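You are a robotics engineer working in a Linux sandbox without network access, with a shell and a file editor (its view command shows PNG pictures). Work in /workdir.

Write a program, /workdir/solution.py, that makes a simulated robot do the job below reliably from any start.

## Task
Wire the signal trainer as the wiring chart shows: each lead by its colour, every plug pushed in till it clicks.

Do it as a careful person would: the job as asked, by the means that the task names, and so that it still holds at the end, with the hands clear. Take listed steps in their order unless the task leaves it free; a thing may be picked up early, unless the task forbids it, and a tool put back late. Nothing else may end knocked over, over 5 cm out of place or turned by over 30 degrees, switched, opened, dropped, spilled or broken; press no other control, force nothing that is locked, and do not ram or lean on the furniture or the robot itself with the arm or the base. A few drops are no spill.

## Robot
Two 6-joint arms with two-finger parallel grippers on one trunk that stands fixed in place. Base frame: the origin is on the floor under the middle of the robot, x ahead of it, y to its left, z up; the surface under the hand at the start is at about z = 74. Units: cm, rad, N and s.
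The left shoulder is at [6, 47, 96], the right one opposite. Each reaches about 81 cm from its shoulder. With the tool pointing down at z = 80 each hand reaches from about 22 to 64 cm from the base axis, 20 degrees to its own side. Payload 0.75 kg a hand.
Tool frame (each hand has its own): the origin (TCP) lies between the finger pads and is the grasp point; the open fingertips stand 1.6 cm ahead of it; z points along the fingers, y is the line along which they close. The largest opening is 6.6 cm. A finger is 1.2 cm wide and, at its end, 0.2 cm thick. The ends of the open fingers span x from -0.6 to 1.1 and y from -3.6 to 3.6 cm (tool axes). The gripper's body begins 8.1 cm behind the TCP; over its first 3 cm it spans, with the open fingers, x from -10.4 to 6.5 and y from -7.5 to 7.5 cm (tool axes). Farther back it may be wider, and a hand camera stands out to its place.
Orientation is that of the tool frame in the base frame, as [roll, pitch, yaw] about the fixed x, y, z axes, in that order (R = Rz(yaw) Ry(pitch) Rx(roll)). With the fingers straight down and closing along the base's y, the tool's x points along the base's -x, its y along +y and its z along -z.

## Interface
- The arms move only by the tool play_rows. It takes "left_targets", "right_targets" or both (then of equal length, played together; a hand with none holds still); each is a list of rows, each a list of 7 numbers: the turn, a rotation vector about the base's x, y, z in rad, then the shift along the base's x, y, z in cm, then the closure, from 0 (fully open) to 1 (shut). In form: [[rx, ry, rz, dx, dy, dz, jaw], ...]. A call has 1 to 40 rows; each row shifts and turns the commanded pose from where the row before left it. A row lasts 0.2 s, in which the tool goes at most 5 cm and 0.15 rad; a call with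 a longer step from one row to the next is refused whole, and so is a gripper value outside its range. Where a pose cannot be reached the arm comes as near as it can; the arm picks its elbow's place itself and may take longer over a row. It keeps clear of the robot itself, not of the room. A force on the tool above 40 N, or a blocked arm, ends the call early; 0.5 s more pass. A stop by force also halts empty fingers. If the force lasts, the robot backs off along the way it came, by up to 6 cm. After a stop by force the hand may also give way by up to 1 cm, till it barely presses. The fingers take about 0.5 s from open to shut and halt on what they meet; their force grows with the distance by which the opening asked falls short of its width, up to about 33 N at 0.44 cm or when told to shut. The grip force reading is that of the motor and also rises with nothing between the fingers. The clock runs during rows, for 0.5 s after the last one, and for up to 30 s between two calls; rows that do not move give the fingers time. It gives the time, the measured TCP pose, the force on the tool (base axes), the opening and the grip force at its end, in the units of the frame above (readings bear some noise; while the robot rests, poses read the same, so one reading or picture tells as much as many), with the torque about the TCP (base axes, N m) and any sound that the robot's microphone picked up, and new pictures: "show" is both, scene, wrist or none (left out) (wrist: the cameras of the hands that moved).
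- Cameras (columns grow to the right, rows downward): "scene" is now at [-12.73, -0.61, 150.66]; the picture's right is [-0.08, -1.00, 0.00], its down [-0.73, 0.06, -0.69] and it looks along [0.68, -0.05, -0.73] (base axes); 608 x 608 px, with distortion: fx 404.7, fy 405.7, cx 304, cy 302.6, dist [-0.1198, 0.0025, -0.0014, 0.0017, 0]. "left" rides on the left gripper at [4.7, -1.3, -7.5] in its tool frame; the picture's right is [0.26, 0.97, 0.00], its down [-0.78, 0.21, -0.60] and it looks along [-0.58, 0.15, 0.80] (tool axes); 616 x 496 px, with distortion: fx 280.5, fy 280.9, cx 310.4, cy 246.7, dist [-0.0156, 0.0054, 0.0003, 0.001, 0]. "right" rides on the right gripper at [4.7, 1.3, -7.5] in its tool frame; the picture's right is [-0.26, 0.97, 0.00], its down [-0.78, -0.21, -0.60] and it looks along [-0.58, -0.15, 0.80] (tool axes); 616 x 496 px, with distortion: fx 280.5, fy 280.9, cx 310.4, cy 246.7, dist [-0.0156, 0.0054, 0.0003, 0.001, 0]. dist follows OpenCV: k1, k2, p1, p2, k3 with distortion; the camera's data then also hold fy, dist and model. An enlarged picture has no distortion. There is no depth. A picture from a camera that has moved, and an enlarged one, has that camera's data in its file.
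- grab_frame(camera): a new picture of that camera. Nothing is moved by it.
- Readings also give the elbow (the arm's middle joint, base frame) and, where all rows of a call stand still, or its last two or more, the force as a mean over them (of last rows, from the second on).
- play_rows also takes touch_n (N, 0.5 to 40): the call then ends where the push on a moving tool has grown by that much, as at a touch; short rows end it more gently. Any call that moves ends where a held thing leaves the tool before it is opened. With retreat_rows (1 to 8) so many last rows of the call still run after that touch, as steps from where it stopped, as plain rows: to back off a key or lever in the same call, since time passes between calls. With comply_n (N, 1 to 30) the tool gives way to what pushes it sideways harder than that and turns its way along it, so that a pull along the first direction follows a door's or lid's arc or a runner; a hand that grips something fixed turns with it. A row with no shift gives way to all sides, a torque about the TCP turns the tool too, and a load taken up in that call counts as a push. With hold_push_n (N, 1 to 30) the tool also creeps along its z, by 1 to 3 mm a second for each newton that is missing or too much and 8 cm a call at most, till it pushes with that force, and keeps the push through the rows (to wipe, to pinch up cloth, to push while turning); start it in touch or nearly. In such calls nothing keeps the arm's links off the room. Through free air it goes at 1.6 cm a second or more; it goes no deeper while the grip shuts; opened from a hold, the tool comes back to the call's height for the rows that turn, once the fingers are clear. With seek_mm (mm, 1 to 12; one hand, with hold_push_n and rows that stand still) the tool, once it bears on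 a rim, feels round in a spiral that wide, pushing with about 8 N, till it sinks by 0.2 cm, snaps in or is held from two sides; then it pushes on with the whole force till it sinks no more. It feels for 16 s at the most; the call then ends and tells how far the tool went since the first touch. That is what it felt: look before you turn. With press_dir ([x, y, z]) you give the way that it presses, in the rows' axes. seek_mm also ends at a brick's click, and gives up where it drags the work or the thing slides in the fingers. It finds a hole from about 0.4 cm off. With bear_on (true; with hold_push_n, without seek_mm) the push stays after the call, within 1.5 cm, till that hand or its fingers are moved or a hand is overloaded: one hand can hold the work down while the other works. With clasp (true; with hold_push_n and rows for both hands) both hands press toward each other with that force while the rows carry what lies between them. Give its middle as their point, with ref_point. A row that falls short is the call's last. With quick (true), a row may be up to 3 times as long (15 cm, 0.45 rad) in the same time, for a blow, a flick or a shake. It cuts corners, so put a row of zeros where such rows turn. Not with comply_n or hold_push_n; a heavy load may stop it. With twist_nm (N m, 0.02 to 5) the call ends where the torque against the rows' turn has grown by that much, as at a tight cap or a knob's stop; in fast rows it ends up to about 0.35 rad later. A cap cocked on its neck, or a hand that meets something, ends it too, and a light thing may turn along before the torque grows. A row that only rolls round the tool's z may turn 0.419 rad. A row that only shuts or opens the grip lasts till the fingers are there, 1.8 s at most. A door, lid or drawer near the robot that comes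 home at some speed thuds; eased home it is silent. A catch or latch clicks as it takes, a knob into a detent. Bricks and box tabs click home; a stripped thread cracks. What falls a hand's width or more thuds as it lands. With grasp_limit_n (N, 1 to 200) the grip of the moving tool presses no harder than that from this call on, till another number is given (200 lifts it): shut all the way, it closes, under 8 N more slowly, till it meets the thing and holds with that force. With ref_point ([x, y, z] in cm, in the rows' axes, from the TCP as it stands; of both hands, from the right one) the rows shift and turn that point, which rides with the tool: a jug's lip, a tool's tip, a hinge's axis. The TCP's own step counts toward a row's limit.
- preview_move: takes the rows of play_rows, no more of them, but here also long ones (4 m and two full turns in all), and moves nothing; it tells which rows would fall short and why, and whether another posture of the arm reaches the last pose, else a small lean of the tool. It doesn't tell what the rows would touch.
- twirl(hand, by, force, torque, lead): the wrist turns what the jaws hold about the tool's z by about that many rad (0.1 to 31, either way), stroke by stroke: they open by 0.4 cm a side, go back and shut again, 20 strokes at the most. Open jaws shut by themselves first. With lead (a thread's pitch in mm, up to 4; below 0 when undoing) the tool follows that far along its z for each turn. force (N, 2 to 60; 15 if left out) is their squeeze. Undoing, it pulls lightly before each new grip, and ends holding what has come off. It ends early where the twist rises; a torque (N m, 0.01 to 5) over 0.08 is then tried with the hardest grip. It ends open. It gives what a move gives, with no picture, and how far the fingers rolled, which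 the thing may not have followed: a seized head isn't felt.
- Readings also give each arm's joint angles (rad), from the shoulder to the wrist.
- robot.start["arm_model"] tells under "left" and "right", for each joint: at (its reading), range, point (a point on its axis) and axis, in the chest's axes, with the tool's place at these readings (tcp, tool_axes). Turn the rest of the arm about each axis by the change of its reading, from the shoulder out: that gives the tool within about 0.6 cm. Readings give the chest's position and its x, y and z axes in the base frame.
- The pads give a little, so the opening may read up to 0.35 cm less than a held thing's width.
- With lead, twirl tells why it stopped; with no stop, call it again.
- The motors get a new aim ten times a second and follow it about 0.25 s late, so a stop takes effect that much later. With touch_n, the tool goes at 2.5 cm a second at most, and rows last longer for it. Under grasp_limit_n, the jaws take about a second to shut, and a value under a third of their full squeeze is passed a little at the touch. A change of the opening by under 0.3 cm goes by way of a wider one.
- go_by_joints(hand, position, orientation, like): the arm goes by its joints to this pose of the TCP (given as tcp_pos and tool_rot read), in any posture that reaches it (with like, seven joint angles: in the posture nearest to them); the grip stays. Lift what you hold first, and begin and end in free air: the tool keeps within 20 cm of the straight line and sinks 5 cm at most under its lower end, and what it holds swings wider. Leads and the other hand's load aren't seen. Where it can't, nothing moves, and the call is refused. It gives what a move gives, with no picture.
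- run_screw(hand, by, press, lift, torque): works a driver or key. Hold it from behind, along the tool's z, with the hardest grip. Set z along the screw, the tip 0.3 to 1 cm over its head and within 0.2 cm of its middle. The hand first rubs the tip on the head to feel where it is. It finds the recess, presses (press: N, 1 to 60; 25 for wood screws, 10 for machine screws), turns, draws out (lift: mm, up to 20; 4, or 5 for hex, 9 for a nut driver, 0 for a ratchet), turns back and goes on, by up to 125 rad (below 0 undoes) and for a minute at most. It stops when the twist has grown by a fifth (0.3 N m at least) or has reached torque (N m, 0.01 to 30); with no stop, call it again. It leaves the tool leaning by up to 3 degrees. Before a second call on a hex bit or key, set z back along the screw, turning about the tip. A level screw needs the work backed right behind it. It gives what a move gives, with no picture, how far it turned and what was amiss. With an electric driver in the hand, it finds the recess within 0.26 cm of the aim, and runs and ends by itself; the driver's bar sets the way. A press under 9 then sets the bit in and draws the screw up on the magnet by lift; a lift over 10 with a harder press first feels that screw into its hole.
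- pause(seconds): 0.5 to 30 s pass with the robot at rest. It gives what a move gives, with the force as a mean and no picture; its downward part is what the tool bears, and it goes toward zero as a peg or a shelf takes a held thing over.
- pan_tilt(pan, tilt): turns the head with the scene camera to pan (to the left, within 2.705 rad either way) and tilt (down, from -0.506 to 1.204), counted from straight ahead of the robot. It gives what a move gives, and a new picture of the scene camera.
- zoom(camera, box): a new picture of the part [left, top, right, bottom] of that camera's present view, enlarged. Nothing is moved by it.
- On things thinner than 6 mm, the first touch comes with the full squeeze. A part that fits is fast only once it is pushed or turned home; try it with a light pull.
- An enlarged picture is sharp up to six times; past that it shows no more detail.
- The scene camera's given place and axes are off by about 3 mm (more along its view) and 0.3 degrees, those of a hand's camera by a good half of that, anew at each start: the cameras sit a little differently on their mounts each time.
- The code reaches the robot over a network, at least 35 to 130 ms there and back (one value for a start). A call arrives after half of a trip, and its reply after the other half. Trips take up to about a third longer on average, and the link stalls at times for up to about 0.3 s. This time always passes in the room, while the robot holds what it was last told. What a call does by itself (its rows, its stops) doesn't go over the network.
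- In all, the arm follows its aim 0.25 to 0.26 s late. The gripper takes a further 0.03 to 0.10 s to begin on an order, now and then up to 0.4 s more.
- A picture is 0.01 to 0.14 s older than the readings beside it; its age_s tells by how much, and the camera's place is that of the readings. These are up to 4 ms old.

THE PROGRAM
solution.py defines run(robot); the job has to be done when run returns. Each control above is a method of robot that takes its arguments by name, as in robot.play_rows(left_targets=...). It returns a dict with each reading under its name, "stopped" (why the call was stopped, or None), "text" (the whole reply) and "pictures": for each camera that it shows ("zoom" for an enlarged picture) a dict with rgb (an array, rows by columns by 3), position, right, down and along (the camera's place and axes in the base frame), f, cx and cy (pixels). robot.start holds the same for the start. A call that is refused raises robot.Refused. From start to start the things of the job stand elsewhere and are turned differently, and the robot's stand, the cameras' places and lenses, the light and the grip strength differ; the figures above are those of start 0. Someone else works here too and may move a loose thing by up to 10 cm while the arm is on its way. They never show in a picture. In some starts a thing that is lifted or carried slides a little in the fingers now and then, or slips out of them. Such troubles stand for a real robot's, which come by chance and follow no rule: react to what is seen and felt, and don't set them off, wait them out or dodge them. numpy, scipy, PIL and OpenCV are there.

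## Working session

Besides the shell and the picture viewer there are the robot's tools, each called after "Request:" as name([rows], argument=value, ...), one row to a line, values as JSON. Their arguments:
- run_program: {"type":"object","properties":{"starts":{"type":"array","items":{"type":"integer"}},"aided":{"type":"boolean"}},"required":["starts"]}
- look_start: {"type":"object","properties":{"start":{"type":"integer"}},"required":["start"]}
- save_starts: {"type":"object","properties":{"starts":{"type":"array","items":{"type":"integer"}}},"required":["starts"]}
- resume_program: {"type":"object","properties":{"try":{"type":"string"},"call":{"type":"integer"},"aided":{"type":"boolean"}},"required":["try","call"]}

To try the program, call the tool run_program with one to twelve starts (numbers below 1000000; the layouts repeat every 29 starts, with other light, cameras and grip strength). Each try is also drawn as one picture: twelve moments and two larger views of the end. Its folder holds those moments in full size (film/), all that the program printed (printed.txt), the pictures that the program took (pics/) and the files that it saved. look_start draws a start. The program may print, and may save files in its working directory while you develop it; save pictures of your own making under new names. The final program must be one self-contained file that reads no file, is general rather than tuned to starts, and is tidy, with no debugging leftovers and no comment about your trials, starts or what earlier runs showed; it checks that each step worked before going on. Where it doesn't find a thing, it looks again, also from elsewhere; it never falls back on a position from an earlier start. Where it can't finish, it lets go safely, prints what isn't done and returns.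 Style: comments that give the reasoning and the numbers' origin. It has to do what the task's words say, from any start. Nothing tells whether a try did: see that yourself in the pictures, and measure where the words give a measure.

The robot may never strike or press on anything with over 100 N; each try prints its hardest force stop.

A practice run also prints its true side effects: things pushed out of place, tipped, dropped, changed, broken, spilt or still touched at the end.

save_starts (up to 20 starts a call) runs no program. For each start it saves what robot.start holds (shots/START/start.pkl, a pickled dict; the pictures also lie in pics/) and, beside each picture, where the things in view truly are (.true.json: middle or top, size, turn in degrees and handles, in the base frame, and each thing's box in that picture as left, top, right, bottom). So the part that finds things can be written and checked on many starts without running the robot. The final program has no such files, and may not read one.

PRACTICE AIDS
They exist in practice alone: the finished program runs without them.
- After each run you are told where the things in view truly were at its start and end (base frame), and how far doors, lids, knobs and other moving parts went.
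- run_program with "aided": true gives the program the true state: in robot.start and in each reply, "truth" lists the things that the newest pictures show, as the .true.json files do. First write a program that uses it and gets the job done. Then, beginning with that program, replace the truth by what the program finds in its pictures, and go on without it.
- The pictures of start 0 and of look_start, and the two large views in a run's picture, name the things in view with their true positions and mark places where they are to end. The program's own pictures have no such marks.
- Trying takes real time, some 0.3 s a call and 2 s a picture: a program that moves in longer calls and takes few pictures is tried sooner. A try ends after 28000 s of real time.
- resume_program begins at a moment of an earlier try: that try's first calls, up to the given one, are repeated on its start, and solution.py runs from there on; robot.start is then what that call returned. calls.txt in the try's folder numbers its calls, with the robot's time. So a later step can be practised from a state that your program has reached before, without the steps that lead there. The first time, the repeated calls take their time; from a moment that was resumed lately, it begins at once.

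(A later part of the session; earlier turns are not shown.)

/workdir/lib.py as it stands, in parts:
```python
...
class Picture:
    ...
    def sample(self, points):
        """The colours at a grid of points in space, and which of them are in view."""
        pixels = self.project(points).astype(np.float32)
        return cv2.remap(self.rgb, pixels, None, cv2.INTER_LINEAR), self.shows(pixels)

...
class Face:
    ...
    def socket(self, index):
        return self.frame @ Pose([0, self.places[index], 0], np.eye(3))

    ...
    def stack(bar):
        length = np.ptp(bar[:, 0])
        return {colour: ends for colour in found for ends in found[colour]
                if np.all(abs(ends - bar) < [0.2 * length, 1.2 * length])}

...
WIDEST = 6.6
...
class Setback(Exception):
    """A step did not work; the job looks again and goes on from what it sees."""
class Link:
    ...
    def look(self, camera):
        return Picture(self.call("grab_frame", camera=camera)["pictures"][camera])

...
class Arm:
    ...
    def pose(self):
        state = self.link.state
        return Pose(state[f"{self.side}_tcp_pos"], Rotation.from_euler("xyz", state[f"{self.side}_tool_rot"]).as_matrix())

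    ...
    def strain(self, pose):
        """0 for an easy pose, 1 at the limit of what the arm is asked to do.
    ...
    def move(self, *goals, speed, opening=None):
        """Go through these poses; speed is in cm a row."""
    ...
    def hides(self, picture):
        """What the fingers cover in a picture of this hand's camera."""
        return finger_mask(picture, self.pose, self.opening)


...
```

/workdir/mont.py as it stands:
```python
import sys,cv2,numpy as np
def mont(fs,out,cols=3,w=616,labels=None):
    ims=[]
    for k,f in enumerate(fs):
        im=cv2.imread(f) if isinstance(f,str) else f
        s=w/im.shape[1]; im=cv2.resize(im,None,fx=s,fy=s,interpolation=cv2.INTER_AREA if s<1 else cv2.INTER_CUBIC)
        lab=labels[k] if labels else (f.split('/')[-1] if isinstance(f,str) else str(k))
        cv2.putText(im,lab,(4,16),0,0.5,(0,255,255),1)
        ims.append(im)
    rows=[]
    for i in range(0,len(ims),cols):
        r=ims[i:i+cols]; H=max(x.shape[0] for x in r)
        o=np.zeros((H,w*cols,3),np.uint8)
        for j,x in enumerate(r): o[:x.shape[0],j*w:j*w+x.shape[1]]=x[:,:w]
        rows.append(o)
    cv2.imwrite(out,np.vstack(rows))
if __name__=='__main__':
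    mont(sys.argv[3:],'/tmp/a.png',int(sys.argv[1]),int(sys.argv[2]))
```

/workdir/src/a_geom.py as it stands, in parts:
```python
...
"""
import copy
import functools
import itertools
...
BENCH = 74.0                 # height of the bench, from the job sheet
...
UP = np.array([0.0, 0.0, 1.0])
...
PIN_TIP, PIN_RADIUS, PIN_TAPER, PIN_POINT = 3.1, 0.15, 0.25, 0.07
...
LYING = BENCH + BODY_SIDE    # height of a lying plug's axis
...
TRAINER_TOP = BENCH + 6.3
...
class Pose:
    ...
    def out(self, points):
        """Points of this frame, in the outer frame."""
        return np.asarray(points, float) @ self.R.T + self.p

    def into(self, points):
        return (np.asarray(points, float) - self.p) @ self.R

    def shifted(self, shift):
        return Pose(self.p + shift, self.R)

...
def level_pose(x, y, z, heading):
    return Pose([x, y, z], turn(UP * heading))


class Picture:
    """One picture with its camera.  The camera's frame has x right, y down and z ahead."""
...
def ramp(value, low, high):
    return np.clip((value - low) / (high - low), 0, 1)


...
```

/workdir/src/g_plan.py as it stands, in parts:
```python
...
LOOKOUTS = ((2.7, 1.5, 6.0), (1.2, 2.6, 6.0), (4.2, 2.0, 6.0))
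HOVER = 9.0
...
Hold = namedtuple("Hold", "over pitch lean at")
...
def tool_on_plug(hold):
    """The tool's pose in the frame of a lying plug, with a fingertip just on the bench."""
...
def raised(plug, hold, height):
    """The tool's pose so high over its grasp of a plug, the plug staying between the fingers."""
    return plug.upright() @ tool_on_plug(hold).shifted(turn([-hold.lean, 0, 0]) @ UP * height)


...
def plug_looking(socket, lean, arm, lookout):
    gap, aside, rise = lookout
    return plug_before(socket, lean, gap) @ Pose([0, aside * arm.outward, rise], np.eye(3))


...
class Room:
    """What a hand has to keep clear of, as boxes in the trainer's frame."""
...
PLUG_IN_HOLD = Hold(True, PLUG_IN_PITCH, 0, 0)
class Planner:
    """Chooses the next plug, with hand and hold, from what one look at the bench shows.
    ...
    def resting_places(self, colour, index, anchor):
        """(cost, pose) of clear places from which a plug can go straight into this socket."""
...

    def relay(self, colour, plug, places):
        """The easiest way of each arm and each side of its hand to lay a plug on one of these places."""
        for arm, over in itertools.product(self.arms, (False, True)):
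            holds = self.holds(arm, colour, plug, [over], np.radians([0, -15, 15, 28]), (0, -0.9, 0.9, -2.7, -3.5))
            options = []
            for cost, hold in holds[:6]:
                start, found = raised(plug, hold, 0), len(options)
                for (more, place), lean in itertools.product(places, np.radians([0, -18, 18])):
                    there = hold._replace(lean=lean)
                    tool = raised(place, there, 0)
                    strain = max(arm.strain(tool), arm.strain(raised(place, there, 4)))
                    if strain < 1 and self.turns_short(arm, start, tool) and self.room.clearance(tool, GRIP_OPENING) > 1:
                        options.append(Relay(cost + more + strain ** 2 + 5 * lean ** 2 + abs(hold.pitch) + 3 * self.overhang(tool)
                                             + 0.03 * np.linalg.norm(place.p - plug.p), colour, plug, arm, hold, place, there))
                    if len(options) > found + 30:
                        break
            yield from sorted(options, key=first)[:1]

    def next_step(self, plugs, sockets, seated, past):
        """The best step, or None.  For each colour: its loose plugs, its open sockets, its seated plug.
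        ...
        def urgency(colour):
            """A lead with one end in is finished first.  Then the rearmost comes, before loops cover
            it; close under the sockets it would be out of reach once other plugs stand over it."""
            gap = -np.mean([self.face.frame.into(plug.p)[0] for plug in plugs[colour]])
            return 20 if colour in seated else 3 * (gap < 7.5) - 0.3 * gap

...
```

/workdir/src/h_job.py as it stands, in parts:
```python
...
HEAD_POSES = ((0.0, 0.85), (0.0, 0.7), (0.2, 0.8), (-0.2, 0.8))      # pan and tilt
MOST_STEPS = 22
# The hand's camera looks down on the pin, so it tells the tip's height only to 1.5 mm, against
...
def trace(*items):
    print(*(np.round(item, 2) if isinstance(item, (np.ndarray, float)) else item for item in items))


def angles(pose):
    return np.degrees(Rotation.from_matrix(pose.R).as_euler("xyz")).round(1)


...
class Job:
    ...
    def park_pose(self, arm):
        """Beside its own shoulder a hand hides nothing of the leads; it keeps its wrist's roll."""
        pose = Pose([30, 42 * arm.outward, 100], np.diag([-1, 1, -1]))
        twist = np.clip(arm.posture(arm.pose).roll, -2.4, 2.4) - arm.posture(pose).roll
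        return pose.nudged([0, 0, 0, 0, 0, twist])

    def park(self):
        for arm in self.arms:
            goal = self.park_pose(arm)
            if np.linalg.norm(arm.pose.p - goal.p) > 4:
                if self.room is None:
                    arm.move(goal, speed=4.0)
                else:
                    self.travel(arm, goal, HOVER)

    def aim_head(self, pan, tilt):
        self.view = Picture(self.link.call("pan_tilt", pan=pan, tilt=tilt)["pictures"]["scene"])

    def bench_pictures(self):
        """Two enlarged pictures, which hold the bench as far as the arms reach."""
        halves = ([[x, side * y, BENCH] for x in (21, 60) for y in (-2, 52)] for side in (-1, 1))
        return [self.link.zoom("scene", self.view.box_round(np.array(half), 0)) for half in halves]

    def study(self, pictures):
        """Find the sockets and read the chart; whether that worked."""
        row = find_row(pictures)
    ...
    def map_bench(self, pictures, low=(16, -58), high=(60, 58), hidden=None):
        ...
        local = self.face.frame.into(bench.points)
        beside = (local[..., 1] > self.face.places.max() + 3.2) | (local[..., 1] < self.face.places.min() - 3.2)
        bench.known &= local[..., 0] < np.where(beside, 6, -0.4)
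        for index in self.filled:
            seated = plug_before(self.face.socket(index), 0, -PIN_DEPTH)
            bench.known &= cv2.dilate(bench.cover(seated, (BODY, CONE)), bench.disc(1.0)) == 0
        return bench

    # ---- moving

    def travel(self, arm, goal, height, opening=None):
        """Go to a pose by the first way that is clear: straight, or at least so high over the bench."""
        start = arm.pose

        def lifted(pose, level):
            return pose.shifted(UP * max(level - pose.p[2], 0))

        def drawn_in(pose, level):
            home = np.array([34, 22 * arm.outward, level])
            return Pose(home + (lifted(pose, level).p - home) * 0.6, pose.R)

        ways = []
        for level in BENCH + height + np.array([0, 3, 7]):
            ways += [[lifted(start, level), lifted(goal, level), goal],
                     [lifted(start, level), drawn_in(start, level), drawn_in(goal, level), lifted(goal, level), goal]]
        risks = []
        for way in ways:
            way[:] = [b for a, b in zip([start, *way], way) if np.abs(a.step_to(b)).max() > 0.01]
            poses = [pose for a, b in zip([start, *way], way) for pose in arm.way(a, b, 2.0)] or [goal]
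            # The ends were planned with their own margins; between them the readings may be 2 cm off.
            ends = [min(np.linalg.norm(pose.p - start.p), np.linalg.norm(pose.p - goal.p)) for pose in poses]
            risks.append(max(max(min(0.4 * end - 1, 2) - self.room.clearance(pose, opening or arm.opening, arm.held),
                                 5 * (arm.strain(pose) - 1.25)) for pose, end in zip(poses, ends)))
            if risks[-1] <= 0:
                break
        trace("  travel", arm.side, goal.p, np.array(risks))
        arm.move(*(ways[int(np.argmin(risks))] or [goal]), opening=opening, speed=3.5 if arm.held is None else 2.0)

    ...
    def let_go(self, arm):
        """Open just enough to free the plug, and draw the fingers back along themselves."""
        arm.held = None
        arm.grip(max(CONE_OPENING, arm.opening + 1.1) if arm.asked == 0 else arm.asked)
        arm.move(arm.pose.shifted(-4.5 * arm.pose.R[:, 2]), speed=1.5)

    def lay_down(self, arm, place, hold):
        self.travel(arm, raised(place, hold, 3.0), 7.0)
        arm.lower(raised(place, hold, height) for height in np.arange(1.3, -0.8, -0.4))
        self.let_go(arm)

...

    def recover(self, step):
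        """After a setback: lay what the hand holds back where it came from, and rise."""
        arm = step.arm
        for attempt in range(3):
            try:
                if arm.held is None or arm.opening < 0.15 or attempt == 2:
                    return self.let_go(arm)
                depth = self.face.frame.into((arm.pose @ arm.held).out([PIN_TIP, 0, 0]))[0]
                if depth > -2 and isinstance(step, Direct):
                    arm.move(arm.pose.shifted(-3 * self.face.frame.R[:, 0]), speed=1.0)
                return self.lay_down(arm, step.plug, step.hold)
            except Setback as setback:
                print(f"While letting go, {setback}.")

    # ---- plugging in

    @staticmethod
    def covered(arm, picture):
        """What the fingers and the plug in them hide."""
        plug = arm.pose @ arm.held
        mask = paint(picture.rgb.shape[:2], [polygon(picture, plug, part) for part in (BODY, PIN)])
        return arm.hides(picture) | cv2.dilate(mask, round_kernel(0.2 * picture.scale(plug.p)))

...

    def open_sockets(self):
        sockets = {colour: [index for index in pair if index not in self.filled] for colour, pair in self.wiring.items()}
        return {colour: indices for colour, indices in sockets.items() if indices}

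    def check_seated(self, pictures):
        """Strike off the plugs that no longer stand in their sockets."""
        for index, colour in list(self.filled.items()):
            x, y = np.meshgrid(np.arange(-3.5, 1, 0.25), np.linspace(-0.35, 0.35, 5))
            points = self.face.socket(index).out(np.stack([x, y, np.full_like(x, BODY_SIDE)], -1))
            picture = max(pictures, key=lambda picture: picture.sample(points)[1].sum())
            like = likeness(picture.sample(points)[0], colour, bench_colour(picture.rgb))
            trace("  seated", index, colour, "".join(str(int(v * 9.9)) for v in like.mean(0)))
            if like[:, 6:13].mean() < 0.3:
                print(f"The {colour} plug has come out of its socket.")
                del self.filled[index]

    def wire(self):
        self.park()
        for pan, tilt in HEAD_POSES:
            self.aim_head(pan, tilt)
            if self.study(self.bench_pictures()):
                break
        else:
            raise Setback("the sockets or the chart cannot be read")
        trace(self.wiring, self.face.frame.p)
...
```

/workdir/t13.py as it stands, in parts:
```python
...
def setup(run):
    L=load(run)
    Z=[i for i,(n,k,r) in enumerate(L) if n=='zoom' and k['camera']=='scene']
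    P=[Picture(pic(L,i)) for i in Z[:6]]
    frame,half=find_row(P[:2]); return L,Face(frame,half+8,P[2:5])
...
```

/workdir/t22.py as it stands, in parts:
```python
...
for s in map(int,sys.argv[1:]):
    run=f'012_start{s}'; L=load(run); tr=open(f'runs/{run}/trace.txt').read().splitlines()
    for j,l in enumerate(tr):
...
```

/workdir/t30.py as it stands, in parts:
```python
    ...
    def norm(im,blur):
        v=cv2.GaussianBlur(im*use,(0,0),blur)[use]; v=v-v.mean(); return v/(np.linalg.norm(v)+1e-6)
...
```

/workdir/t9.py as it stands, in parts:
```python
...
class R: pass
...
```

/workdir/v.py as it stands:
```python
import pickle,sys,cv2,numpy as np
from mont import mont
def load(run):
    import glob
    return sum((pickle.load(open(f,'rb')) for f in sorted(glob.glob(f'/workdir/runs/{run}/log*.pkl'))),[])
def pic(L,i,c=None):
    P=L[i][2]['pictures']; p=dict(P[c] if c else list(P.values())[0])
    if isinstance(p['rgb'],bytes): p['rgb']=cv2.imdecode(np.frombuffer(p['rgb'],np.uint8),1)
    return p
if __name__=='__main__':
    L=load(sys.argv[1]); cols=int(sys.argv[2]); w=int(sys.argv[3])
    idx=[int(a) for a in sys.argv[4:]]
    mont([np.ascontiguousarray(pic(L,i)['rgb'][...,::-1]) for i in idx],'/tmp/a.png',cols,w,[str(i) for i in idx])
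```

```bash
cd /workdir; cat > ed.py <<'E'
def sub(path,old,new,count=1):
    s=open(path).read(); assert s.count(old)>=1,(path,old); open(path,'w').write(s.replace(old,new,count))
def between(path,a,b,new):
    s=open(path).read(); i=s.index(a); j=s.index(b,i) if b else len(s); open(path,'w').write(s[:i]+new+s[j:])
E
python3 - <<'E'
from ed import *
J='src/h_job.py'
between(J,'    def park(self):','    def aim_head','''    def park(self):
        for arm in self.arms:
            for opening in (0.5, 4.0, 2.0, None):
                try:
                    if self.room is None:
                        arm.move(self.park_pose(arm), speed=4.0)
                    elif np.linalg.norm(arm.pose.p - self.park_pose(arm).p) > 4:
                        self.travel(arm, self.park_pose(arm), HOVER)
                    break
                except Setback as setback:
                    if opening is None:
                        raise
                    # A strand round the fingers goes slack when they close, one between them when they open.
                    print(f"While drawing back, {setback}.")
                    with contextlib.suppress(Setback):
                        arm.move(arm.pose.shifted(UP * np.clip(BENCH + 5 - arm.pose.p[2], -3, 0)), opening=opening, speed=1.0)
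                        arm.move(arm.pose.shifted(-7 * arm.pose.R[:, 2]), speed=1.0)

''')
between(J,'    # ---- moving','    def travel','''    def loose_plugs(self, bench, colour, least):
        """(score, pose) of this lead's plugs on a map, leaving out the one that is in its socket."""
        seated = [self.face.socket(index).p for index in self.filled if self.filled[index] == colour]
        return [(score, plug) for score, plug in bench.plugs(colour)
                if score > least and all(np.linalg.norm(plug.p - place) > 6 for place in seated)]

    def search(self, colour, found):
        """Look with the hands for a plug that the head does not see well; found is what the head saw."""
        for arm in self.arms:
            for x, y in ((42, 28), (42, 8), (28, 8), (28, 28)):
                if max(map(first, found), default=0) < 0.55:
                    # Near the robot the camera stands on the far side, and looks back under the base plate.
                    spot = level_pose(x, y * arm.outward, LYING, 0.7 * arm.outward)
                    self.travel(arm, raised(spot, Hold(x < 35, 0, 0, 0), 15), HOVER, opening=WIDEST)
                    picture = self.link.look(arm.side)
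                    bench = self.map_bench([picture], spot.p[:2] - 16, spot.p[:2] + 16, arm.hides(picture))
                    found = found + self.loose_plugs(bench, colour, 0.35)
            self.park()
        return [plug for _, plug in sorted(found, key=first)[-1:]]

    # ---- moving

''')
between(J,'    def recover(self','    # ---- plugging in','''    def recover(self, step, planner):
        """After a setback: lay what the hand holds on the bench, and draw the fingers back."""
        arm = step.arm
        for attempt in range(3):
            try:
                if arm.held is None or arm.opening < 0.15 or attempt == 2:
                    return self.let_go(arm)
                plug = arm.pose @ arm.held
                if isinstance(step, Relay) or np.linalg.norm((plug.p - step.plug.p)[:2]) < 8 and plug.p[2] < BENCH + 3:
                    return self.lay_down(arm, step.plug, step.hold)
                if self.face.frame.into(plug.out([PIN_TIP, 0, 0]))[0] > -2 and plug.p[2] < TRAINER_TOP:
                    arm.move(arm.pose.shifted(-3 * self.face.frame.R[:, 0]), speed=1.0)
                return self.lay_down(arm, *planner.refuge(step, plug, self.seated().get(step.colour)))
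            except Setback as setback:
                print(f"While letting go, {setback}.")
                trace(f"SETBACK in recover {setback}")

''')
between(J,'    def open_sockets','    def check_seated','''    def open_sockets(self):
        sockets = {colour: [index for index in pair if index not in self.filled] for colour, pair in self.wiring.items()}
        return {colour: indices for colour, indices in sockets.items() if indices}

    def seated(self):
        return {colour: self.face.socket(index).p for index, colour in self.filled.items()}

''')
between(J,'    def wire(self):',None,'''    def next_step(self, planner):
        """Plan from what the head sees.  The hands look too where a begun lead, or all that are left, lack a plug."""
        sockets, seated = self.open_sockets(), self.seated()
        found = {colour: self.loose_plugs(planner.bench, colour, 0.35)[:len(sockets[colour])] for colour in sockets}
        trace("PLUGS", *[f"{colour}:" + ",".join(f"{score:.2f}({pose.p[0]:.0f} {pose.p[1]:.0f} {angles(pose)[2]:.0f})" for score, pose in hits) for colour, hits in found.items()])
        plugs = {colour: [plug for score, plug in hits if score > 0.5] for colour, hits in found.items()}
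        for colour in sockets:
            if colour in seated and not plugs[colour]:
                plugs[colour] = self.search(colour, found[colour])
        step = planner.next_step(plugs, sockets, seated, self.past)
        if step is None:
            plugs = {colour: self.search(colour, found[colour][len(plugs[colour]):]) for colour in sockets}
            step = planner.next_step(plugs, sockets, seated, self.past)
        if step is None:
            raise Setback("no plug is in reach")
        return step

    def wire(self):
        self.park()
        for pan, tilt in HEAD_POSES:
            self.aim_head(pan, tilt)
            if self.study(self.bench_pictures()):
                break
        else:
            raise Setback("the sockets or the chart cannot be read")
        trace(self.wiring, self.face.frame.p)
        for steps_left in range(MOST_STEPS, -1, -1):
            pictures = self.bench_pictures()
            self.check_seated(pictures)
            if not self.open_sockets() or not steps_left:
                return
            self.room = Room(self.face, self.filled)
            planner = Planner(self.arms, self.face, self.room, self.map_bench(pictures))
            step = self.next_step(planner)
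            try:
                (self.plug_in if isinstance(step, Direct) else self.relay)(step)
            except Setback as setback:
                print(f"Setback: {setback}.")
                trace(f"SETBACK {setback}")
                self.recover(step, planner)
            if not isinstance(step, Direct) or step.socket not in self.filled:
                self.past.append(step)
            self.room = Room(self.face, self.filled)
            self.park()


def run(robot):
    job = Job(robot)
    try:
        job.wire()
    except Setback as setback:
        print(f"Giving up: {setback}.")
    if job.wiring is None:
        print("Not done: no lead is wired.")
    elif job.open_sockets():
        print(f"Not done: these leads still have a plug out: {', '.join(job.open_sockets())}.")
    else:
        print("All leads are wired.")
''')
sub('src/g_plan.py','    def relay(self, colour, plug, places):','''    def refuge(self, step, plug, anchor):
        """(place, hold) for laying down a plug that did not go in; at worst, where it came from."""
        places = [(cost + 0.1 * np.linalg.norm(place.p - plug.p), place, PLUG_IN_HOLD)
                  for cost, place in self.resting_places(step.colour, step.socket, anchor)
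                  if step.arm.strain(raised(place, PLUG_IN_HOLD, 0)) < 1]
        return min(places + [(20, step.plug, step.hold)], key=first)[1:]

    def relay(self, colour, plug, places):''')
sub('src/a_geom.py','import copy\n','import contextlib\nimport copy\n')
E
python3 build.py; python3 undef.py | head -2; cat > t32.py <<'E'
# planner on first pictures of logged runs; marks leads done one by one (no loops simulated)
from t13 import *
import time,lib,glob
for d in sorted(glob.glob('runs/'+sys.argv[1])):
    run=d[5:]; L,face=setup(run); rb=R(); rb.start=L[0][2]; job=Job(rb); job.face=face; job.room=Room(face,{})
    job.wiring={'red':(0,4),'blue':(1,5),'yellow':(2,3),'green':(6,10),'black':(8,9)}
    bench=job.map_bench([Picture(pic(L,10)),Picture(pic(L,11))]); sockets=job.open_sockets()
    plugs={c:[p for s,p in bench.plugs(c)[:2] if s>0.5] for c in sockets}
    print(run,face.frame.p)
    for k in range(5):
        t=time.time(); pl=Planner(job.arms,face,job.room,bench); st=pl.next_step(plugs,sockets,{},[]); del plugs[st.colour]
        if isinstance(st,Direct):
            way=[raised(st.plug,st.hold,3),*st.track,plug_looking(face.socket(st.socket),st.lean,st.arm,LOOKOUTS[0])@tool_on_plug(PLUG_IN_HOLD)]
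            print('     worst',[round(max(st.arm.strain(p) for p in st.arm.way(a,b,2)),2) for a,b in zip(way,way[1:])],'%.1fs'%(time.time()-t))
E
python3 t32.py '015_start[189]*'
```

```text
undefined {}
unused []
015_start1 [54.41  1.23 77.6 ]
PLAN Direct blue [51.   14.62 74.65] 80.0 left [1.   0.49 0.35 0.  ] cost 2.91 0.79 5 0.35
  track [47. 21. 87.] [ 43.  19. 128.] [ 35.  28. 123.] [35.  0. 96.] [0.   0.31 0.   0.24]
     worst [np.float64(0.66), np.float64(0.31), np.float64(0.27), np.float64(0.24), np.float64(0.28)] 0.3s
PLAN Direct green [ 44.62 -11.5   74.65] -90.0 right [ 1.    0.49 -0.35  0.  ] cost 2.75 5.29 6 -0.26
  track [ 40. -17.  87.] [ 43. -16. 128.] [ 33. -29. 123.] [33. -4. 99.] [0.01 0.54 0.   0.  ]
     worst [np.float64(0.75), np.float64(0.54), np.float64(0.49), 0, np.float64(0.12)] 0.3s
PLAN Direct black [ 40.5  -28.25  74.65] -90.0 right [1.   0.49 0.   0.  ] cost 0.23 5.7 8 0.0
  track [ 40. -34.  87.] [ 39. -32. 128.] [ 33. -31. 123.] [ 33.  -7. 101.] [0 0 0 0]
     worst [0, 0, 0, 0, 0] 0.3s
PLAN Direct red [36.5  15.88 74.65] 100.0 left [1.   0.49 0.   0.  ] cost 1.14 6.91 4 0.26
  track [36. 21. 87.] [ 35.  20. 128.] [ 35.  33. 123.] [36.  5. 96.] [0.  0.3 0.  0. ]
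     worst [np.float64(0.37), np.float64(0.3), np.float64(0.2), 0, np.float64(0.15)] 0.3s
PLAN Direct yellow [27.88 19.5  74.65] 80.0 left [ 1.    0.49 -0.17  0.  ] cost 0.4 9.0 3 0.09
  track [31. 24. 88.] [ 33.  23. 128.] [ 35.  38. 122.] [36. 10. 96.] [0.  0.2 0.  0. ]
     worst [0, np.float64(0.2), np.float64(0.11), 0, 0] 0.2s
015_start10 [54.53  1.47 77.6 ]
PLAN Direct blue [46.62 31.5  74.65] 90.0 left [1.   0.49 0.   0.  ] cost 1.34 0.2 5 0.35
  track [47. 37. 87.] [ 43.  36. 128.] [ 34.  27. 123.] [34.  1. 97.] [0.   0.   0.   0.18]
     worst [0, 0, 0, np.float64(0.18), np.float64(0.27)] 0.2s
PLAN Direct green [ 42.12 -22.62  74.65] -90.0 right [1.   0.49 0.   0.  ] cost 0.89 4.74 6 -0.26
  track [ 42. -28.  87.] [ 41. -27. 128.] [ 33. -29. 123.] [33. -4. 99.] [0.   0.07 0.   0.  ]
     worst [np.float64(0.08), np.float64(0.07), 0, 0, np.float64(0.1)] 0.5s
PLAN Direct black [ 33.25 -10.25  74.65] -90.0 right [ 1.    0.49 -0.17  0.  ] cost 0.71 6.76 8 0.0
  track [ 31. -16.  88.] [ 33. -14. 128.] [ 33. -31. 123.] [ 33.  -7. 101.] [0.   0.37 0.   0.  ]
     worst [np.float64(0.39), np.float64(0.37), np.float64(0.29), 0, 0] 2.5s
PLAN Direct yellow [27.12 27.25 74.65] 90.0 left [1.   0.49 0.   0.  ] cost 0.17 8.66 3 0.09
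  track [27. 33. 87.] [ 33.  31. 128.] [ 34.  36. 123.] [34. 10. 98.] [0.   0.   0.04 0.  ]
     worst [0, 0, np.float64(0.04), 0, 0] 2.4s
PLAN Relay red [42.5  16.12 74.65] 70.0 left [ 1.   0.   0.  -2.7] cost 2.93 14.0 [37.53  5.25 74.65] 5.7 0.0
015_start16 [53.73 -9.57 77.6 ]
PLAN Direct black [ 43.25 -40.25  74.65] -80.0 right [1.   0.49 0.   0.  ] cost 1.29 6.3 8 0.17
  track [ 44. -45.  87.] [ 43. -36. 128.] [ 44. -39. 122.] [ 44. -12.  97.] [0 0 0 0]
     worst [0, 0, 0, 0, 0] 3.8s
PLAN Relay blue [45.    1.75 74.65] 100.0 left [ 0.   -0.26  0.17  0.  ] cost 2.94 8.9 [36.7  13.82 74.65] 34.5 0.0
PLAN Direct red [35.38  8.   74.65] 90.0 left [1.   0.49 0.17 0.  ] cost 3.3 9.09 4 0.52
  track [33. 13. 88.] [ 34.  12. 128.] [ 32.  24. 123.] [ 32.   0. 100.] [0.15 0.54 0.   0.13]
     worst [np.float64(0.78), np.float64(0.54), np.float64(0.49), np.float64(0.13), np.float64(0.55)] 3.6s
PLAN Direct yellow [ 27.75 -46.5   74.65] -90.0 right [1.   0.49 0.17 0.  ] cost 3.24 11.26 2 -0.44
  track [ 30. -52.  88.] [ 33. -36. 128.] [ 32. -25. 123.] [ 32.  -1. 100.] [0.14 0.   0.   0.08]
     worst [np.float64(0.31), np.float64(0.14), 0, np.float64(0.08), np.float64(0.34)] 3.1s
PLAN Relay green [ 52.38 -21.12  74.65] -70.0 right [ 0.    0.26 -0.17 -2.7 ] cost 2.96 12.15 [ 42.74 -12.57  74.65] -34.3 0.0
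015_start8 [54.87  5.69 77.6 ]
PLAN Direct blue [51.25 24.5  74.65] 90.0 left [1.   0.49 0.35 0.  ] cost 1.87 0.02 5 0.26
  track [47. 30. 87.] [ 43.  28. 128.] [ 36.  33. 123.] [36.  5. 96.] [0.   0.01 0.   0.  ]
     worst [np.float64(0.05), np.float64(0.01), 0, 0, np.float64(0.13)] 0.3s
PLAN Direct red [38.62 31.88 74.65] 90.0 left [1.   0.49 0.   0.  ] cost 0.87 5.84 4 0.09
  track [39. 37. 87.] [ 38.  36. 128.] [ 37.  39. 123.] [38.  9. 95.] [0 0 0 0]
     worst [0, 0, 0, 0, 0] 0.4s
PLAN Direct green [ 43.5  -17.25  74.65] -90.0 right [ 1.    0.49 -0.17  0.  ] cost 2.58 6.1 6 -0.35
  track [ 41. -23.  88.] [ 42. -21. 128.] [ 32. -28. 123.] [ 32.  -6. 102.] [0.   0.12 0.   0.  ]
     worst [np.float64(0.36), np.float64(0.12), np.float64(0.07), 0, np.float64(0.16)] 0.3s
PLAN Direct yellow [28.25 22.38 74.65] 100.0 left [1.   0.49 0.   0.  ] cost 0.13 7.71 3 0.0
  track [27. 28. 87.] [ 33.  26. 128.] [ 36.  42. 123.] [36. 14. 96.] [0.   0.03 0.   0.  ]
     worst [0, np.float64(0.03), 0, 0, 0] 0.2s
PLAN Direct black [31.38 -6.25 74.65] -80.0 right [ 1.    0.49 -0.17  0.  ] cost 3.17 10.9 8 -0.09
  track [ 30. -12.  88.] [ 33. -12. 128.] [ 32. -33. 123.] [ 32.  -9. 101.] [0.   0.51 0.   0.  ]
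     worst [np.float64(0.58), np.float64(0.51), np.float64(0.45), 0, 0] 0.3s
015_start9 [53.99  6.16 77.6 ]
PLAN Direct blue [49.75 37.62 74.65] 80.0 left [1.   0.49 0.17 0.  ] cost 1.0 0.04 5 0.17
  track [48. 43. 88.] [ 43.  36. 128.] [ 41.  39. 123.] [41.  5. 90.] [0 0 0 0]
     worst [0, 0, 0, 0, 0] 0.5s
PLAN Direct green [ 50.88 -23.5   74.65] -80.0 right [ 1.    0.49 -0.35  0.  ] cost 3.15 2.11 6 -0.35
  track [ 47. -30.  87.] [ 43. -27. 128.] [ 32. -29. 123.] [ 32.  -5. 100.] [0.   0.03 0.   0.  ]
     worst [0, np.float64(0.03), 0, 0, np.float64(0.16)] 0.3s
PLAN Direct red [39.   20.12 74.65] 90.0 left [1.   0.49 0.   0.  ] cost 0.88 5.86 4 0.09
  track [39. 25. 87.] [ 38.  24. 128.] [ 37.  39. 123.] [37. 10. 95.] [0.   0.17 0.   0.  ]
     worst [np.float64(0.03), np.float64(0.17), np.float64(0.09), 0, 0] 0.2s
PLAN Direct yellow [34.62 18.38 74.65] 90.0 left [1.   0.49 0.   0.  ] cost 0.18 6.37 3 0.0
  track [35. 24. 87.] [ 34.  22. 128.] [ 35.  42. 123.] [35. 14. 96.] [0.   0.29 0.   0.  ]
     worst [0, np.float64(0.29), np.float64(0.24), 0, 0] 0.2s
PLAN Direct black [ 29.12 -16.88  74.65] -100.0 right [1.   0.49 0.   0.  ] cost 0.99 8.0 8 -0.09
  track [ 28. -22.  87.] [ 33. -21. 128.] [ 32. -26. 123.] [ 32.  -2. 100.] [0.   0.37 0.   0.17]
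     worst [0, np.float64(0.37), np.float64(0.31), np.float64(0.17), np.float64(0.12)] 0.3s
```

```bash
cd /workdir; python3 - <<'E'
from ed import *
sub('src/g_plan.py','''            gap = -np.mean([self.face.frame.into(plug.p)[0] for plug in plugs[colour]])
            return 20 if colour in seated else 3 * (gap < 7.5) - 0.3 * gap''','''            gaps = [-self.face.frame.into(plug.p)[0] for plug in plugs[colour]]
            return 20 if colour in seated else 3 * ramp(min(gaps), 9, 5) - 0.5 * np.mean(gaps)''')
sub('src/h_job.py','MOST_STEPS = 22','MOST_STEPS = 4')
E
python3 build.py dev.py
```

```text
(no output)
```

Request:
run_program(starts=[1,6,8,9,10,16], aided=true)

```text
start 1: the program ran to its end; ended at 265 s after 177 calls; force stops 0; side effects: none; picture: runs/016_start1/film.png
truly, at the start (base frame, cm): yellow lead middle [25.7, -2.5, 74.3]; yellow plug middle [27.6, 19.5, 74.6], turned -55.0 degrees; yellow plug middle [23.5, -24.3, 74.6], turned -57.0 degrees; black lead middle [37.1, -6.7, 74.3]; black plug middle [31.6, 14.4, 74.6], turned -37.0 degrees; black plug middle [40.2, -28.4, 74.6], turned -55.0 degrees; red lead middle [35.9, -5.6, 74.4]; red plug middle [36.2, 15.9, 74.6], turned 29.0 degrees; red plug middle [33.5, -27.2, 74.6], turned -147.0 degrees; green lead middle [45.8, 10.1, 74.3]; green plug middle [47.1, 32.1, 74.6], turned -61.0 degrees; green plug middle [44.2, -11.8, 74.6], turned -57.0 degrees; blue lead middle [50.2, -7.4, 74.3]; blue plug middle [50.6, 14.6, 74.6], turned -51.0 degrees; blue plug middle [51.6, -29.3, 74.6], turned -56.0 degrees; flat card box lid flap middle [40.5, 42.2, 74.1], turned to 0.0 degrees (shut 90.0, open 0.0)
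truly, at the end (base frame, cm): yellow lead middle [25.7, -2.5, 74.3]; yellow plug middle [27.6, 19.5, 74.6], turned -45.0 degrees; yellow plug middle [23.5, -24.3, 74.6], turned -166.0 degrees; black lead middle [37.1, -6.7, 74.3]; black plug middle [31.6, 14.4, 74.6], turned -41.0 degrees; black plug middle [40.2, -28.4, 74.6], turned -53.0 degrees; red lead middle [35.9, -5.6, 74.4]; red plug middle [36.2, 16.0, 74.6], turned 83.0 degrees; red plug middle [33.5, -27.2, 74.6], turned -158.0 degrees; green lead middle [41.8, -15.9, 75.7]; green plug middle [52.5, -26.1, 77.6], turned -94.0 degrees; green plug middle [52.5, -4.5, 77.6], turned -90.0 degrees; blue lead middle [41.7, 10.4, 76.0]; blue plug middle [52.5, 0.3, 77.6], turned -90.0 degrees; blue plug middle [52.5, 21.9, 77.6], turned -91.0 degrees; solenoid coil middle [37.7, -39.8, 76.1], turned -93.0 degrees
truly, parts that move: flat card box lid flap turns from 90 (shut) to 0 (open) degrees: 0 at the start, 0 to 0 on the way, 0 at the end; flat card box right lid wing turns from 90 (shut) to 0 (open) degrees: 0 at the start, 0 to 0 on the way, 0 at the end
Not done: these leads still have a plug out: red, yellow, black.

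start 6: the program ran to its end; ended at 264 s after 158 calls; force stops 0; side effects: none; picture: runs/016_start6/film.png
truly, at the start (base frame, cm): yellow lead middle [29.4, -9.0, 74.3]; yellow plug middle [23.8, 11.9, 74.6], turned 4.0 degrees; yellow plug middle [31.7, -30.7, 74.6], turned -59.0 degrees; black lead middle [27.6, 2.6, 74.4]; black plug middle [28.0, 24.5, 74.6], turned -50.0 degrees; black plug middle [27.8, -19.2, 74.6], turned -167.0 degrees; red lead middle [38.6, 11.5, 74.3]; red plug middle [38.1, 33.5, 74.6], turned -92.0 degrees; red plug middle [38.8, -10.5, 74.6], turned -50.0 degrees; green lead middle [46.0, 9.2, 74.3]; green plug middle [49.4, 30.9, 74.6], turned -73.0 degrees; green plug middle [41.3, -12.4, 74.6], turned -59.0 degrees; blue lead middle [45.0, -5.5, 74.3]; blue plug middle [49.4, 16.1, 74.6], turned -113.0 degrees; blue plug middle [41.0, -27.2, 74.6], turned -74.0 degrees; solenoid coil middle [37.7, -39.8, 76.1], turned -93.0 degrees
truly, at the end (base frame, cm): yellow lead middle [29.4, -9.0, 74.3]; yellow plug middle [23.8, 11.9, 74.6], turned 21.0 degrees; yellow plug middle [31.7, -30.7, 74.6], turned -63.0 degrees; black lead middle [27.6, 2.6, 74.4]; black plug middle [28.0, 24.5, 74.6], turned -38.0 degrees; black plug middle [27.8, -19.2, 74.6], turned -163.0 degrees; red lead middle [42.0, 15.8, 75.7]; red plug middle [52.4, 4.8, 77.6], turned -90.0 degrees; red plug middle [52.5, 28.1, 77.6], turned -90.0 degrees; green lead middle [34.6, -6.3, 75.2]; green plug middle [33.9, -19.8, 74.7], turned 124.0 degrees; green plug middle [52.4, -4.5, 77.6], turned -88.0 degrees; blue lead middle [37.5, -4.1, 74.3]; blue plug middle [47.2, 14.1, 74.6], turned -88.0 degrees; blue plug middle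 [43.4, -21.3, 74.6], turned -88.0 degrees; solenoid coil middle [37.7, -39.8, 76.1], turned -93.0 degrees
truly, parts that move: flat card box right lid wing turns from 90 (shut) to 0 (open) degrees: 0 at the start, 0 to 0 on the way, 0 at the end; flat card box lid flap turns from 90 (shut) to 0 (open) degrees: 0 at the start, 0 to 0 on the way, 0 at the end
Not done: these leads still have a plug out: blue, yellow, green, black.

start 8: the program ran to its end; ended at 258 s after 168 calls; force stops 0; side effects: none; picture: runs/016_start8/film.png
truly, at the start (base frame, cm): yellow lead middle [29.4, 0.9, 74.4]; yellow plug middle [27.7, 22.8, 74.7], turned -84.0 degrees; yellow plug middle [30.4, -21.0, 74.6], turned 28.0 degrees; black lead middle [28.5, 15.9, 74.3]; black plug middle [26.2, 37.8, 74.6], turned -4.0 degrees; black plug middle [30.6, -5.9, 74.7], turned -83.0 degrees; red lead middle [37.8, 10.2, 74.3]; red plug middle [38.0, 32.2, 74.6], turned -94.0 degrees; red plug middle [37.3, -11.8, 74.6], turned -52.0 degrees; green lead middle [42.6, 5.0, 74.3]; green plug middle [42.0, 27.0, 74.6], turned -62.0 degrees; green plug middle [42.8, -17.0, 74.6], turned -59.0 degrees; blue lead middle [50.4, 2.9, 74.3]; blue plug middle [50.5, 24.9, 74.6], turned -63.0 degrees; blue plug middle [50.0, -19.1, 74.6], turned -67.0 degrees; solenoid coil middle [37.7, -34.8, 76.1], turned -93.0 degrees
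truly, at the end (base frame, cm): yellow lead middle [29.4, 1.0, 74.4]; yellow plug middle [27.7, 22.8, 74.7], turned -84.0 degrees; yellow plug middle [30.5, -21.0, 74.6], turned -29.0 degrees; black lead middle [28.5, 15.9, 74.3]; black plug middle [26.2, 37.8, 74.6], turned -10.0 degrees; black plug middle [30.6, -6.0, 74.7], turned -84.0 degrees; red lead middle [37.8, 10.2, 74.3]; red plug middle [38.0, 32.2, 74.6], turned -91.0 degrees; red plug middle [37.3, -11.8, 74.6], turned 21.0 degrees; green lead middle [41.6, -10.8, 76.0]; green plug middle [52.4, -21.1, 77.6], turned -103.0 degrees; green plug middle [52.5, 0.5, 77.6], turned -89.0 degrees; blue lead middle [41.8, 15.4, 75.7]; blue plug middle [52.5, 5.3, 77.6], turned -91.0 degrees; blue plug middle [52.5, 26.9, 77.6], turned -91.0 degrees; silencer middle [32.0, -50.5, 77.4], turned 90.0 degrees
truly, parts that move: flat card box lid flap turns from 90 (shut) to 0 (open) degrees: 0 at the start, 0 to 0 on the way, 0 at the end
Not done: these leads still have a plug out: red, yellow, black.

start 9: the program ran to its end; ended at 261 s after 171 calls; force stops 0; side effects: none; picture: runs/016_start9/film.png
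truly, at the start (base frame, cm): yellow lead middle [33.4, -3.4, 74.3]; yellow plug middle [34.5, 18.6, 74.6], turned -38.0 degrees; yellow plug middle [31.9, -25.4, 74.6], turned -40.0 degrees; black lead middle [31.5, 4.4, 74.3]; black plug middle [32.0, 26.4, 74.6], turned -69.0 degrees; black plug middle [28.9, -17.4, 74.6], turned -57.0 degrees; red lead middle [37.4, -1.6, 74.3]; red plug middle [38.9, 20.3, 74.6], turned -97.0 degrees; red plug middle [35.6, -23.6, 74.6], turned -56.0 degrees; green lead middle [47.6, -2.4, 74.4]; green plug middle [44.0, 19.3, 74.7], turned -83.0 degrees; green plug middle [50.9, -24.1, 74.6], turned -6.0 degrees; blue lead middle [47.2, 16.0, 74.3]; blue plug middle [49.6, 37.8, 74.6], turned -54.0 degrees; blue plug middle [44.6, -5.8, 74.6], turned -122.0 degrees; solenoid coil middle [37.7, -34.8, 76.1], turned -93.0 degrees
truly, at the end (base frame, cm): yellow lead middle [33.4, -3.4, 74.3]; yellow plug middle [34.5, 18.6, 74.6], turned -40.0 degrees; yellow plug middle [32.0, -25.4, 74.6], turned -24.0 degrees; black lead middle [31.7, 4.4, 74.3]; black plug middle [31.8, 26.3, 74.6], turned -65.0 degrees; black plug middle [31.2, -17.4, 74.6], turned -58.0 degrees; red lead middle [37.4, -1.6, 74.3]; red plug middle [38.9, 20.3, 74.6], turned 7.0 degrees; red plug middle [35.6, -23.5, 74.6], turned -65.0 degrees; green lead middle [41.8, -10.9, 75.6]; green plug middle [52.5, -21.1, 77.6], turned -96.0 degrees; green plug middle [52.5, 0.5, 77.6], turned -89.0 degrees; blue lead middle [41.7, 15.6, 76.0]; blue plug middle [52.5, 5.3, 77.6], turned -89.0 degrees; blue plug middle [52.5, 26.9, 77.6], turned -85.0 degrees; silencer middle [32.0, -50.5, 77.4], turned 90.0 degrees
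truly, parts that move: flat card box lid flap turns from 90 (shut) to 0 (open) degrees: 0 at the start, 0 to 0 on the way, 0 at the end
Not done: these leads still have a plug out: red, yellow, black.

start 10: the program ran to its end; ended at 265 s after 172 calls; force stops 0; side effects: none; picture: runs/016_start10/film.png
truly, at the start (base frame, cm): yellow lead middle [26.1, 5.1, 74.3]; yellow plug middle [26.8, 27.1, 74.6], turned -52.0 degrees; yellow plug middle [24.9, -16.9, 74.6], turned -55.0 degrees; black lead middle [34.0, 11.2, 74.3]; black plug middle [34.9, 33.2, 74.6], turned -64.0 degrees; black plug middle [32.8, -10.8, 74.6], turned -53.0 degrees; red lead middle [37.8, -5.7, 74.4]; red plug middle [41.9, 15.8, 74.9], turned 171.0 degrees; red plug middle [37.6, -27.6, 74.6], turned -1.0 degrees; green lead middle [41.4, -1.2, 74.3]; green plug middle [40.8, 20.8, 74.7], turned 90.0 degrees; green plug middle [41.7, -23.2, 74.6], turned -37.0 degrees; blue lead middle [47.9, 9.2, 74.3]; blue plug middle [46.1, 31.1, 74.6], turned -58.0 degrees; blue plug middle [49.5, -12.7, 74.6], turned -62.0 degrees; flat card box lid flap middle [40.5, 42.2, 74.1], turned to 0.0 degrees (shut 90.0, open 0.0)
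truly, at the end (base frame, cm): yellow lead middle [26.1, 5.1, 74.3]; yellow plug middle [26.8, 27.1, 74.6], turned -43.0 degrees; yellow plug middle [24.9, -16.9, 74.6], turned -161.0 degrees; black lead middle [34.0, 11.2, 74.3]; black plug middle [34.9, 33.2, 74.6], turned -56.0 degrees; black plug middle [32.8, -10.8, 74.6], turned -3.0 degrees; red lead middle [36.6, -9.7, 74.3]; red plug middle [43.1, 10.8, 74.6], turned -120.0 degrees; red plug middle [37.6, -29.7, 74.6], turned -94.0 degrees; green lead middle [41.8, -16.0, 75.6]; green plug middle [52.5, -26.1, 77.6], turned -88.0 degrees; green plug middle [52.5, -4.5, 77.6], turned -89.0 degrees; blue lead middle [41.7, 10.4, 75.7]; blue plug middle [52.4, 0.3, 77.6], turned -90.0 degrees; blue plug middle [52.5, 21.9, 77.6], turned -89.0 degrees; solenoid coil middle [37.7, -39.8, 76.1], turned -93.0 degrees
truly, parts that move: flat card box lid flap turns from 90 (shut) to 0 (open) degrees: 0 at the start, 0 to 0 on the way, 0 at the end; flat card box right lid wing turns from 90 (shut) to 0 (open) degrees: 0 at the start, 0 to 0 on the way, 0 at the end
Not done: these leads still have a plug out: red, yellow, black.

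start 16: the program ran to its end; ended at 252 s after 156 calls; force stops 0; side effects: none; picture: runs/016_start16/film.png
truly, at the start (base frame, cm): yellow lead middle [27.4, -24.1, 74.3]; yellow plug middle [26.5, -2.1, 74.6], turned -48.0 degrees; yellow plug middle [28.0, -46.0, 74.6], turned -50.0 degrees; black lead middle [39.4, -18.4, 74.4]; black plug middle [31.2, 1.6, 74.6], turned -21.0 degrees; black plug middle [43.4, -39.9, 74.6], turned -33.0 degrees; red lead middle [35.1, -13.1, 74.3]; red plug middle [35.5, 8.7, 74.6], turned -87.0 degrees; red plug middle [33.6, -34.9, 74.6], turned -65.0 degrees; green lead middle [46.6, 0.6, 74.3]; green plug middle [40.4, 21.7, 74.6], turned -47.0 degrees; green plug middle [52.5, -20.6, 74.6], turned -44.0 degrees; blue lead middle [48.3, -19.3, 74.3]; blue plug middle [45.2, 2.5, 74.6], turned -55.0 degrees; blue plug middle [51.0, -41.1, 74.6], turned -59.0 degrees; solenoid coil middle [37.7, -49.8, 76.1], turned -93.0 degrees
truly, at the end (base frame, cm): yellow lead middle [27.1, -24.1, 74.3]; yellow plug middle [26.5, -2.1, 74.6], turned -41.0 degrees; yellow plug middle [28.0, -46.1, 74.6], turned -55.0 degrees; black lead middle [40.5, -26.5, 76.5]; black plug middle [52.5, -29.9, 77.6], turned 90.0 degrees; black plug middle [52.5, -23.5, 77.6], turned 86.0 degrees; red lead middle [35.2, -13.1, 74.3]; red plug middle [35.5, 8.7, 74.6], turned -119.0 degrees; red plug middle [33.7, -35.0, 74.6], turned 92.0 degrees; green lead middle [35.5, -19.3, 75.1]; green plug middle [36.7, -34.2, 74.7], turned 124.0 degrees; green plug middle [52.4, -14.5, 77.6], turned 97.0 degrees; blue lead middle [48.3, -19.3, 74.3]; blue plug middle [45.2, 2.5, 74.6], turned -92.0 degrees; blue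 plug middle [51.0, -41.1, 74.6], turned -59.0 degrees; flat card box right lid wing middle [29.8, 41.7, 74.1], turned to 0.0 degrees (shut 90.0, open 0.0)
truly, parts that move: flat card box right lid wing turns from 90 (shut) to 0 (open) degrees: 0 at the start, 0 to 0 on the way, 0 at the end
Not done: these leads still have a plug out: red, blue, yellow, green.
```

```bash
cd /workdir; grep -h -E "PLAN|SETBACK|missed|HEARD" runs/016*/trace.txt | cut -c1-130; cat > sc.py <<'E'
# top views (bench map from the head pictures) before each plan, and at the end: sc.py COLS RUN[:i,j] ...
from v import *
from lib import *
import sys
cols=int(sys.argv[1]); ims=[];names=[]
for arg in sys.argv[2:]:
    run,*want=arg.split(':'); want=[int(a) for a in want[0].split(',')] if want else []
    L=load(run); T=[l.rstrip() for l in open(f'runs/{run}/trace.txt') if l.startswith('[')]
    S=[j for j in range(10,len(L)) if L[j][0]=='zoom' and L[j][1]['camera']=='scene' and L[j-1][0]=='zoom' and L[j-1][1]['camera']=='scene' and (j+1==len(L) or L[j+1][0]!='zoom')]
    for n,i in enumerate(S):
        if want and n not in want and n-len(S) not in want: continue
        plan=[m for m in T if 'PLAN' in m and int(m[1:m.index(']')])>=i][:1]
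        y,x=np.meshgrid(-np.arange(-48,48,0.13),-np.arange(-57,-20,0.13)); P=np.stack([x,y,np.full_like(x,LYING)],-1)
        im=np.zeros(P.shape,np.uint8)
        for j in (i-1,i):
            c,s=Picture(pic(L,j)).sample(P); im[s]=c[s]
        im=np.ascontiguousarray(im[...,::-1])
        if plan: cv2.putText(im,' '.join(plan[0].split()[2:11]),(60,280),0,0.55,(0,255,255),1)
        ims.append(im); names.append(f'{run[9:]}:{i}')
mont(ims,'/tmp/a.png',cols,{1:738,2:738,3:600,4:470,5:390}[cols],names)
E
python3 sc.py 4 016_start1:1,2,3,4 016_start8:1,2,3,4 016_start9:1,2,3,4 016_start10:1,2,3,4 016_start6:1,2,3,4 016_start16:1,2,3,4
```

```text
[11] PLAN Direct blue [51.   14.62 74.65] 80.0 left [1.   0.49 0.35 0.  ] cost 2.91 1.37 5 0.35
[56] PLAN Direct blue [33.   22.88 74.65] 50.0 left [1.   0.49 0.   0.  ] cost 0.18 -19.82 1 -0.17
[98] PLAN Direct green [ 44.62 -11.38  74.65] -90.0 right [ 1.    0.49 -0.35  0.  ] cost 2.78 5.61 6 -0.26
[136] PLAN Direct green [ 23.25 -30.    74.65] -100.0 right [1.   0.49 0.35 0.  ] cost 1.3 -18.7 10 0.17
[11] PLAN Direct blue [46.62 31.5  74.65] 90.0 left [1.   0.49 0.   0.  ] cost 1.33 1.47 5 0.35
[49] PLAN Direct blue [32.62 22.75 74.65] 50.0 left [1.   0.49 0.   0.  ] cost 0.18 -19.82 1 -0.17
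[86] PLAN Direct green [ 42.12 -22.62  74.65] -90.0 right [1.   0.49 0.   0.  ] cost 0.89 7.3 6 -0.26
[128] PLAN Direct green [ 30.5  -25.    74.65] -60.0 right [1.   0.49 0.   0.  ] cost 0.31 -19.69 10 0.17
[11] PLAN Direct black [ 43.25 -40.38  74.65] -80.0 right [1.   0.49 0.   0.  ] cost 1.29 9.64 8 0.17
[51] PLAN Direct black [ 40.12 -34.75  74.65] -60.0 right [1.   0.49 0.   0.  ] cost 0.61 -19.39 9 0.26
[91] PLAN Relay green [ 52.38 -21.12  74.65] -70.0 right [ 0.    0.26 -0.17 -2.7 ] cost 2.18 9.66 [ 42.74 -15.07  74.65] -34.3 0.0
[114] PLAN Direct green [ 42.75 -14.38  74.65] -20.0 right [1.   0.49 0.   0.  ] cost 1.25 7.07 6 0.09
[11] PLAN Direct red [38.5  33.38 74.65] 90.0 left [1.   0.49 0.   0.  ] cost 0.91 8.71 4 0.26
[54] PLAN Direct red [32.25 33.   74.65] 80.0 left [1.   0.49 0.   0.  ] cost 0.43 -19.57 0 -0.17
[92] PLAN Relay blue [ 41.38 -26.88  74.65] -100.0 right [0. 0. 0. 0.] cost 2.21 9.77 [ 43.38 -19.64  74.65] -34.5 0.0
[116] PLAN Direct green [ 41.75 -12.12  74.65] -100.0 right [ 1.    0.49 -0.35  0.  ] cost 2.78 4.11 6 -0.26
[11] PLAN Direct blue [51.25 24.5  74.65] 90.0 left [1.   0.49 0.35 0.  ] cost 1.87 0.78 5 0.26
[50] PLAN Direct blue [33.88 26.25 74.65] 50.0 left [1.   0.49 0.   0.  ] cost 0.34 -19.66 1 -0.17
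[88] PLAN Direct green [ 43.5  -17.12  74.65] -90.0 right [ 1.    0.49 -0.17  0.  ] cost 2.59 8.49 6 -0.35
[129] PLAN Direct green [ 28.88 -22.5   74.65] -70.0 right [ 1.    0.49  0.17 -0.6 ] cost 1.28 -18.72 10 0.09
[11] PLAN Direct blue [49.75 37.62 74.65] 80.0 left [1.   0.49 0.17 0.  ] cost 0.99 1.4 5 0.17
[52] PLAN Direct blue [34.   30.5  74.65] 60.0 left [1.   0.49 0.   0.  ] cost 0.38 -19.62 1 -0.17
[90] PLAN Direct green [ 50.88 -23.    74.65] -80.0 right [ 1.    0.49 -0.35  0.  ] cost 3.24 3.61 6 -0.35
[132] PLAN Direct green [ 29.38 -23.12  74.65] -70.0 right [1.   0.49 0.   0.  ] cost 0.2 -19.8 10 0.09
```

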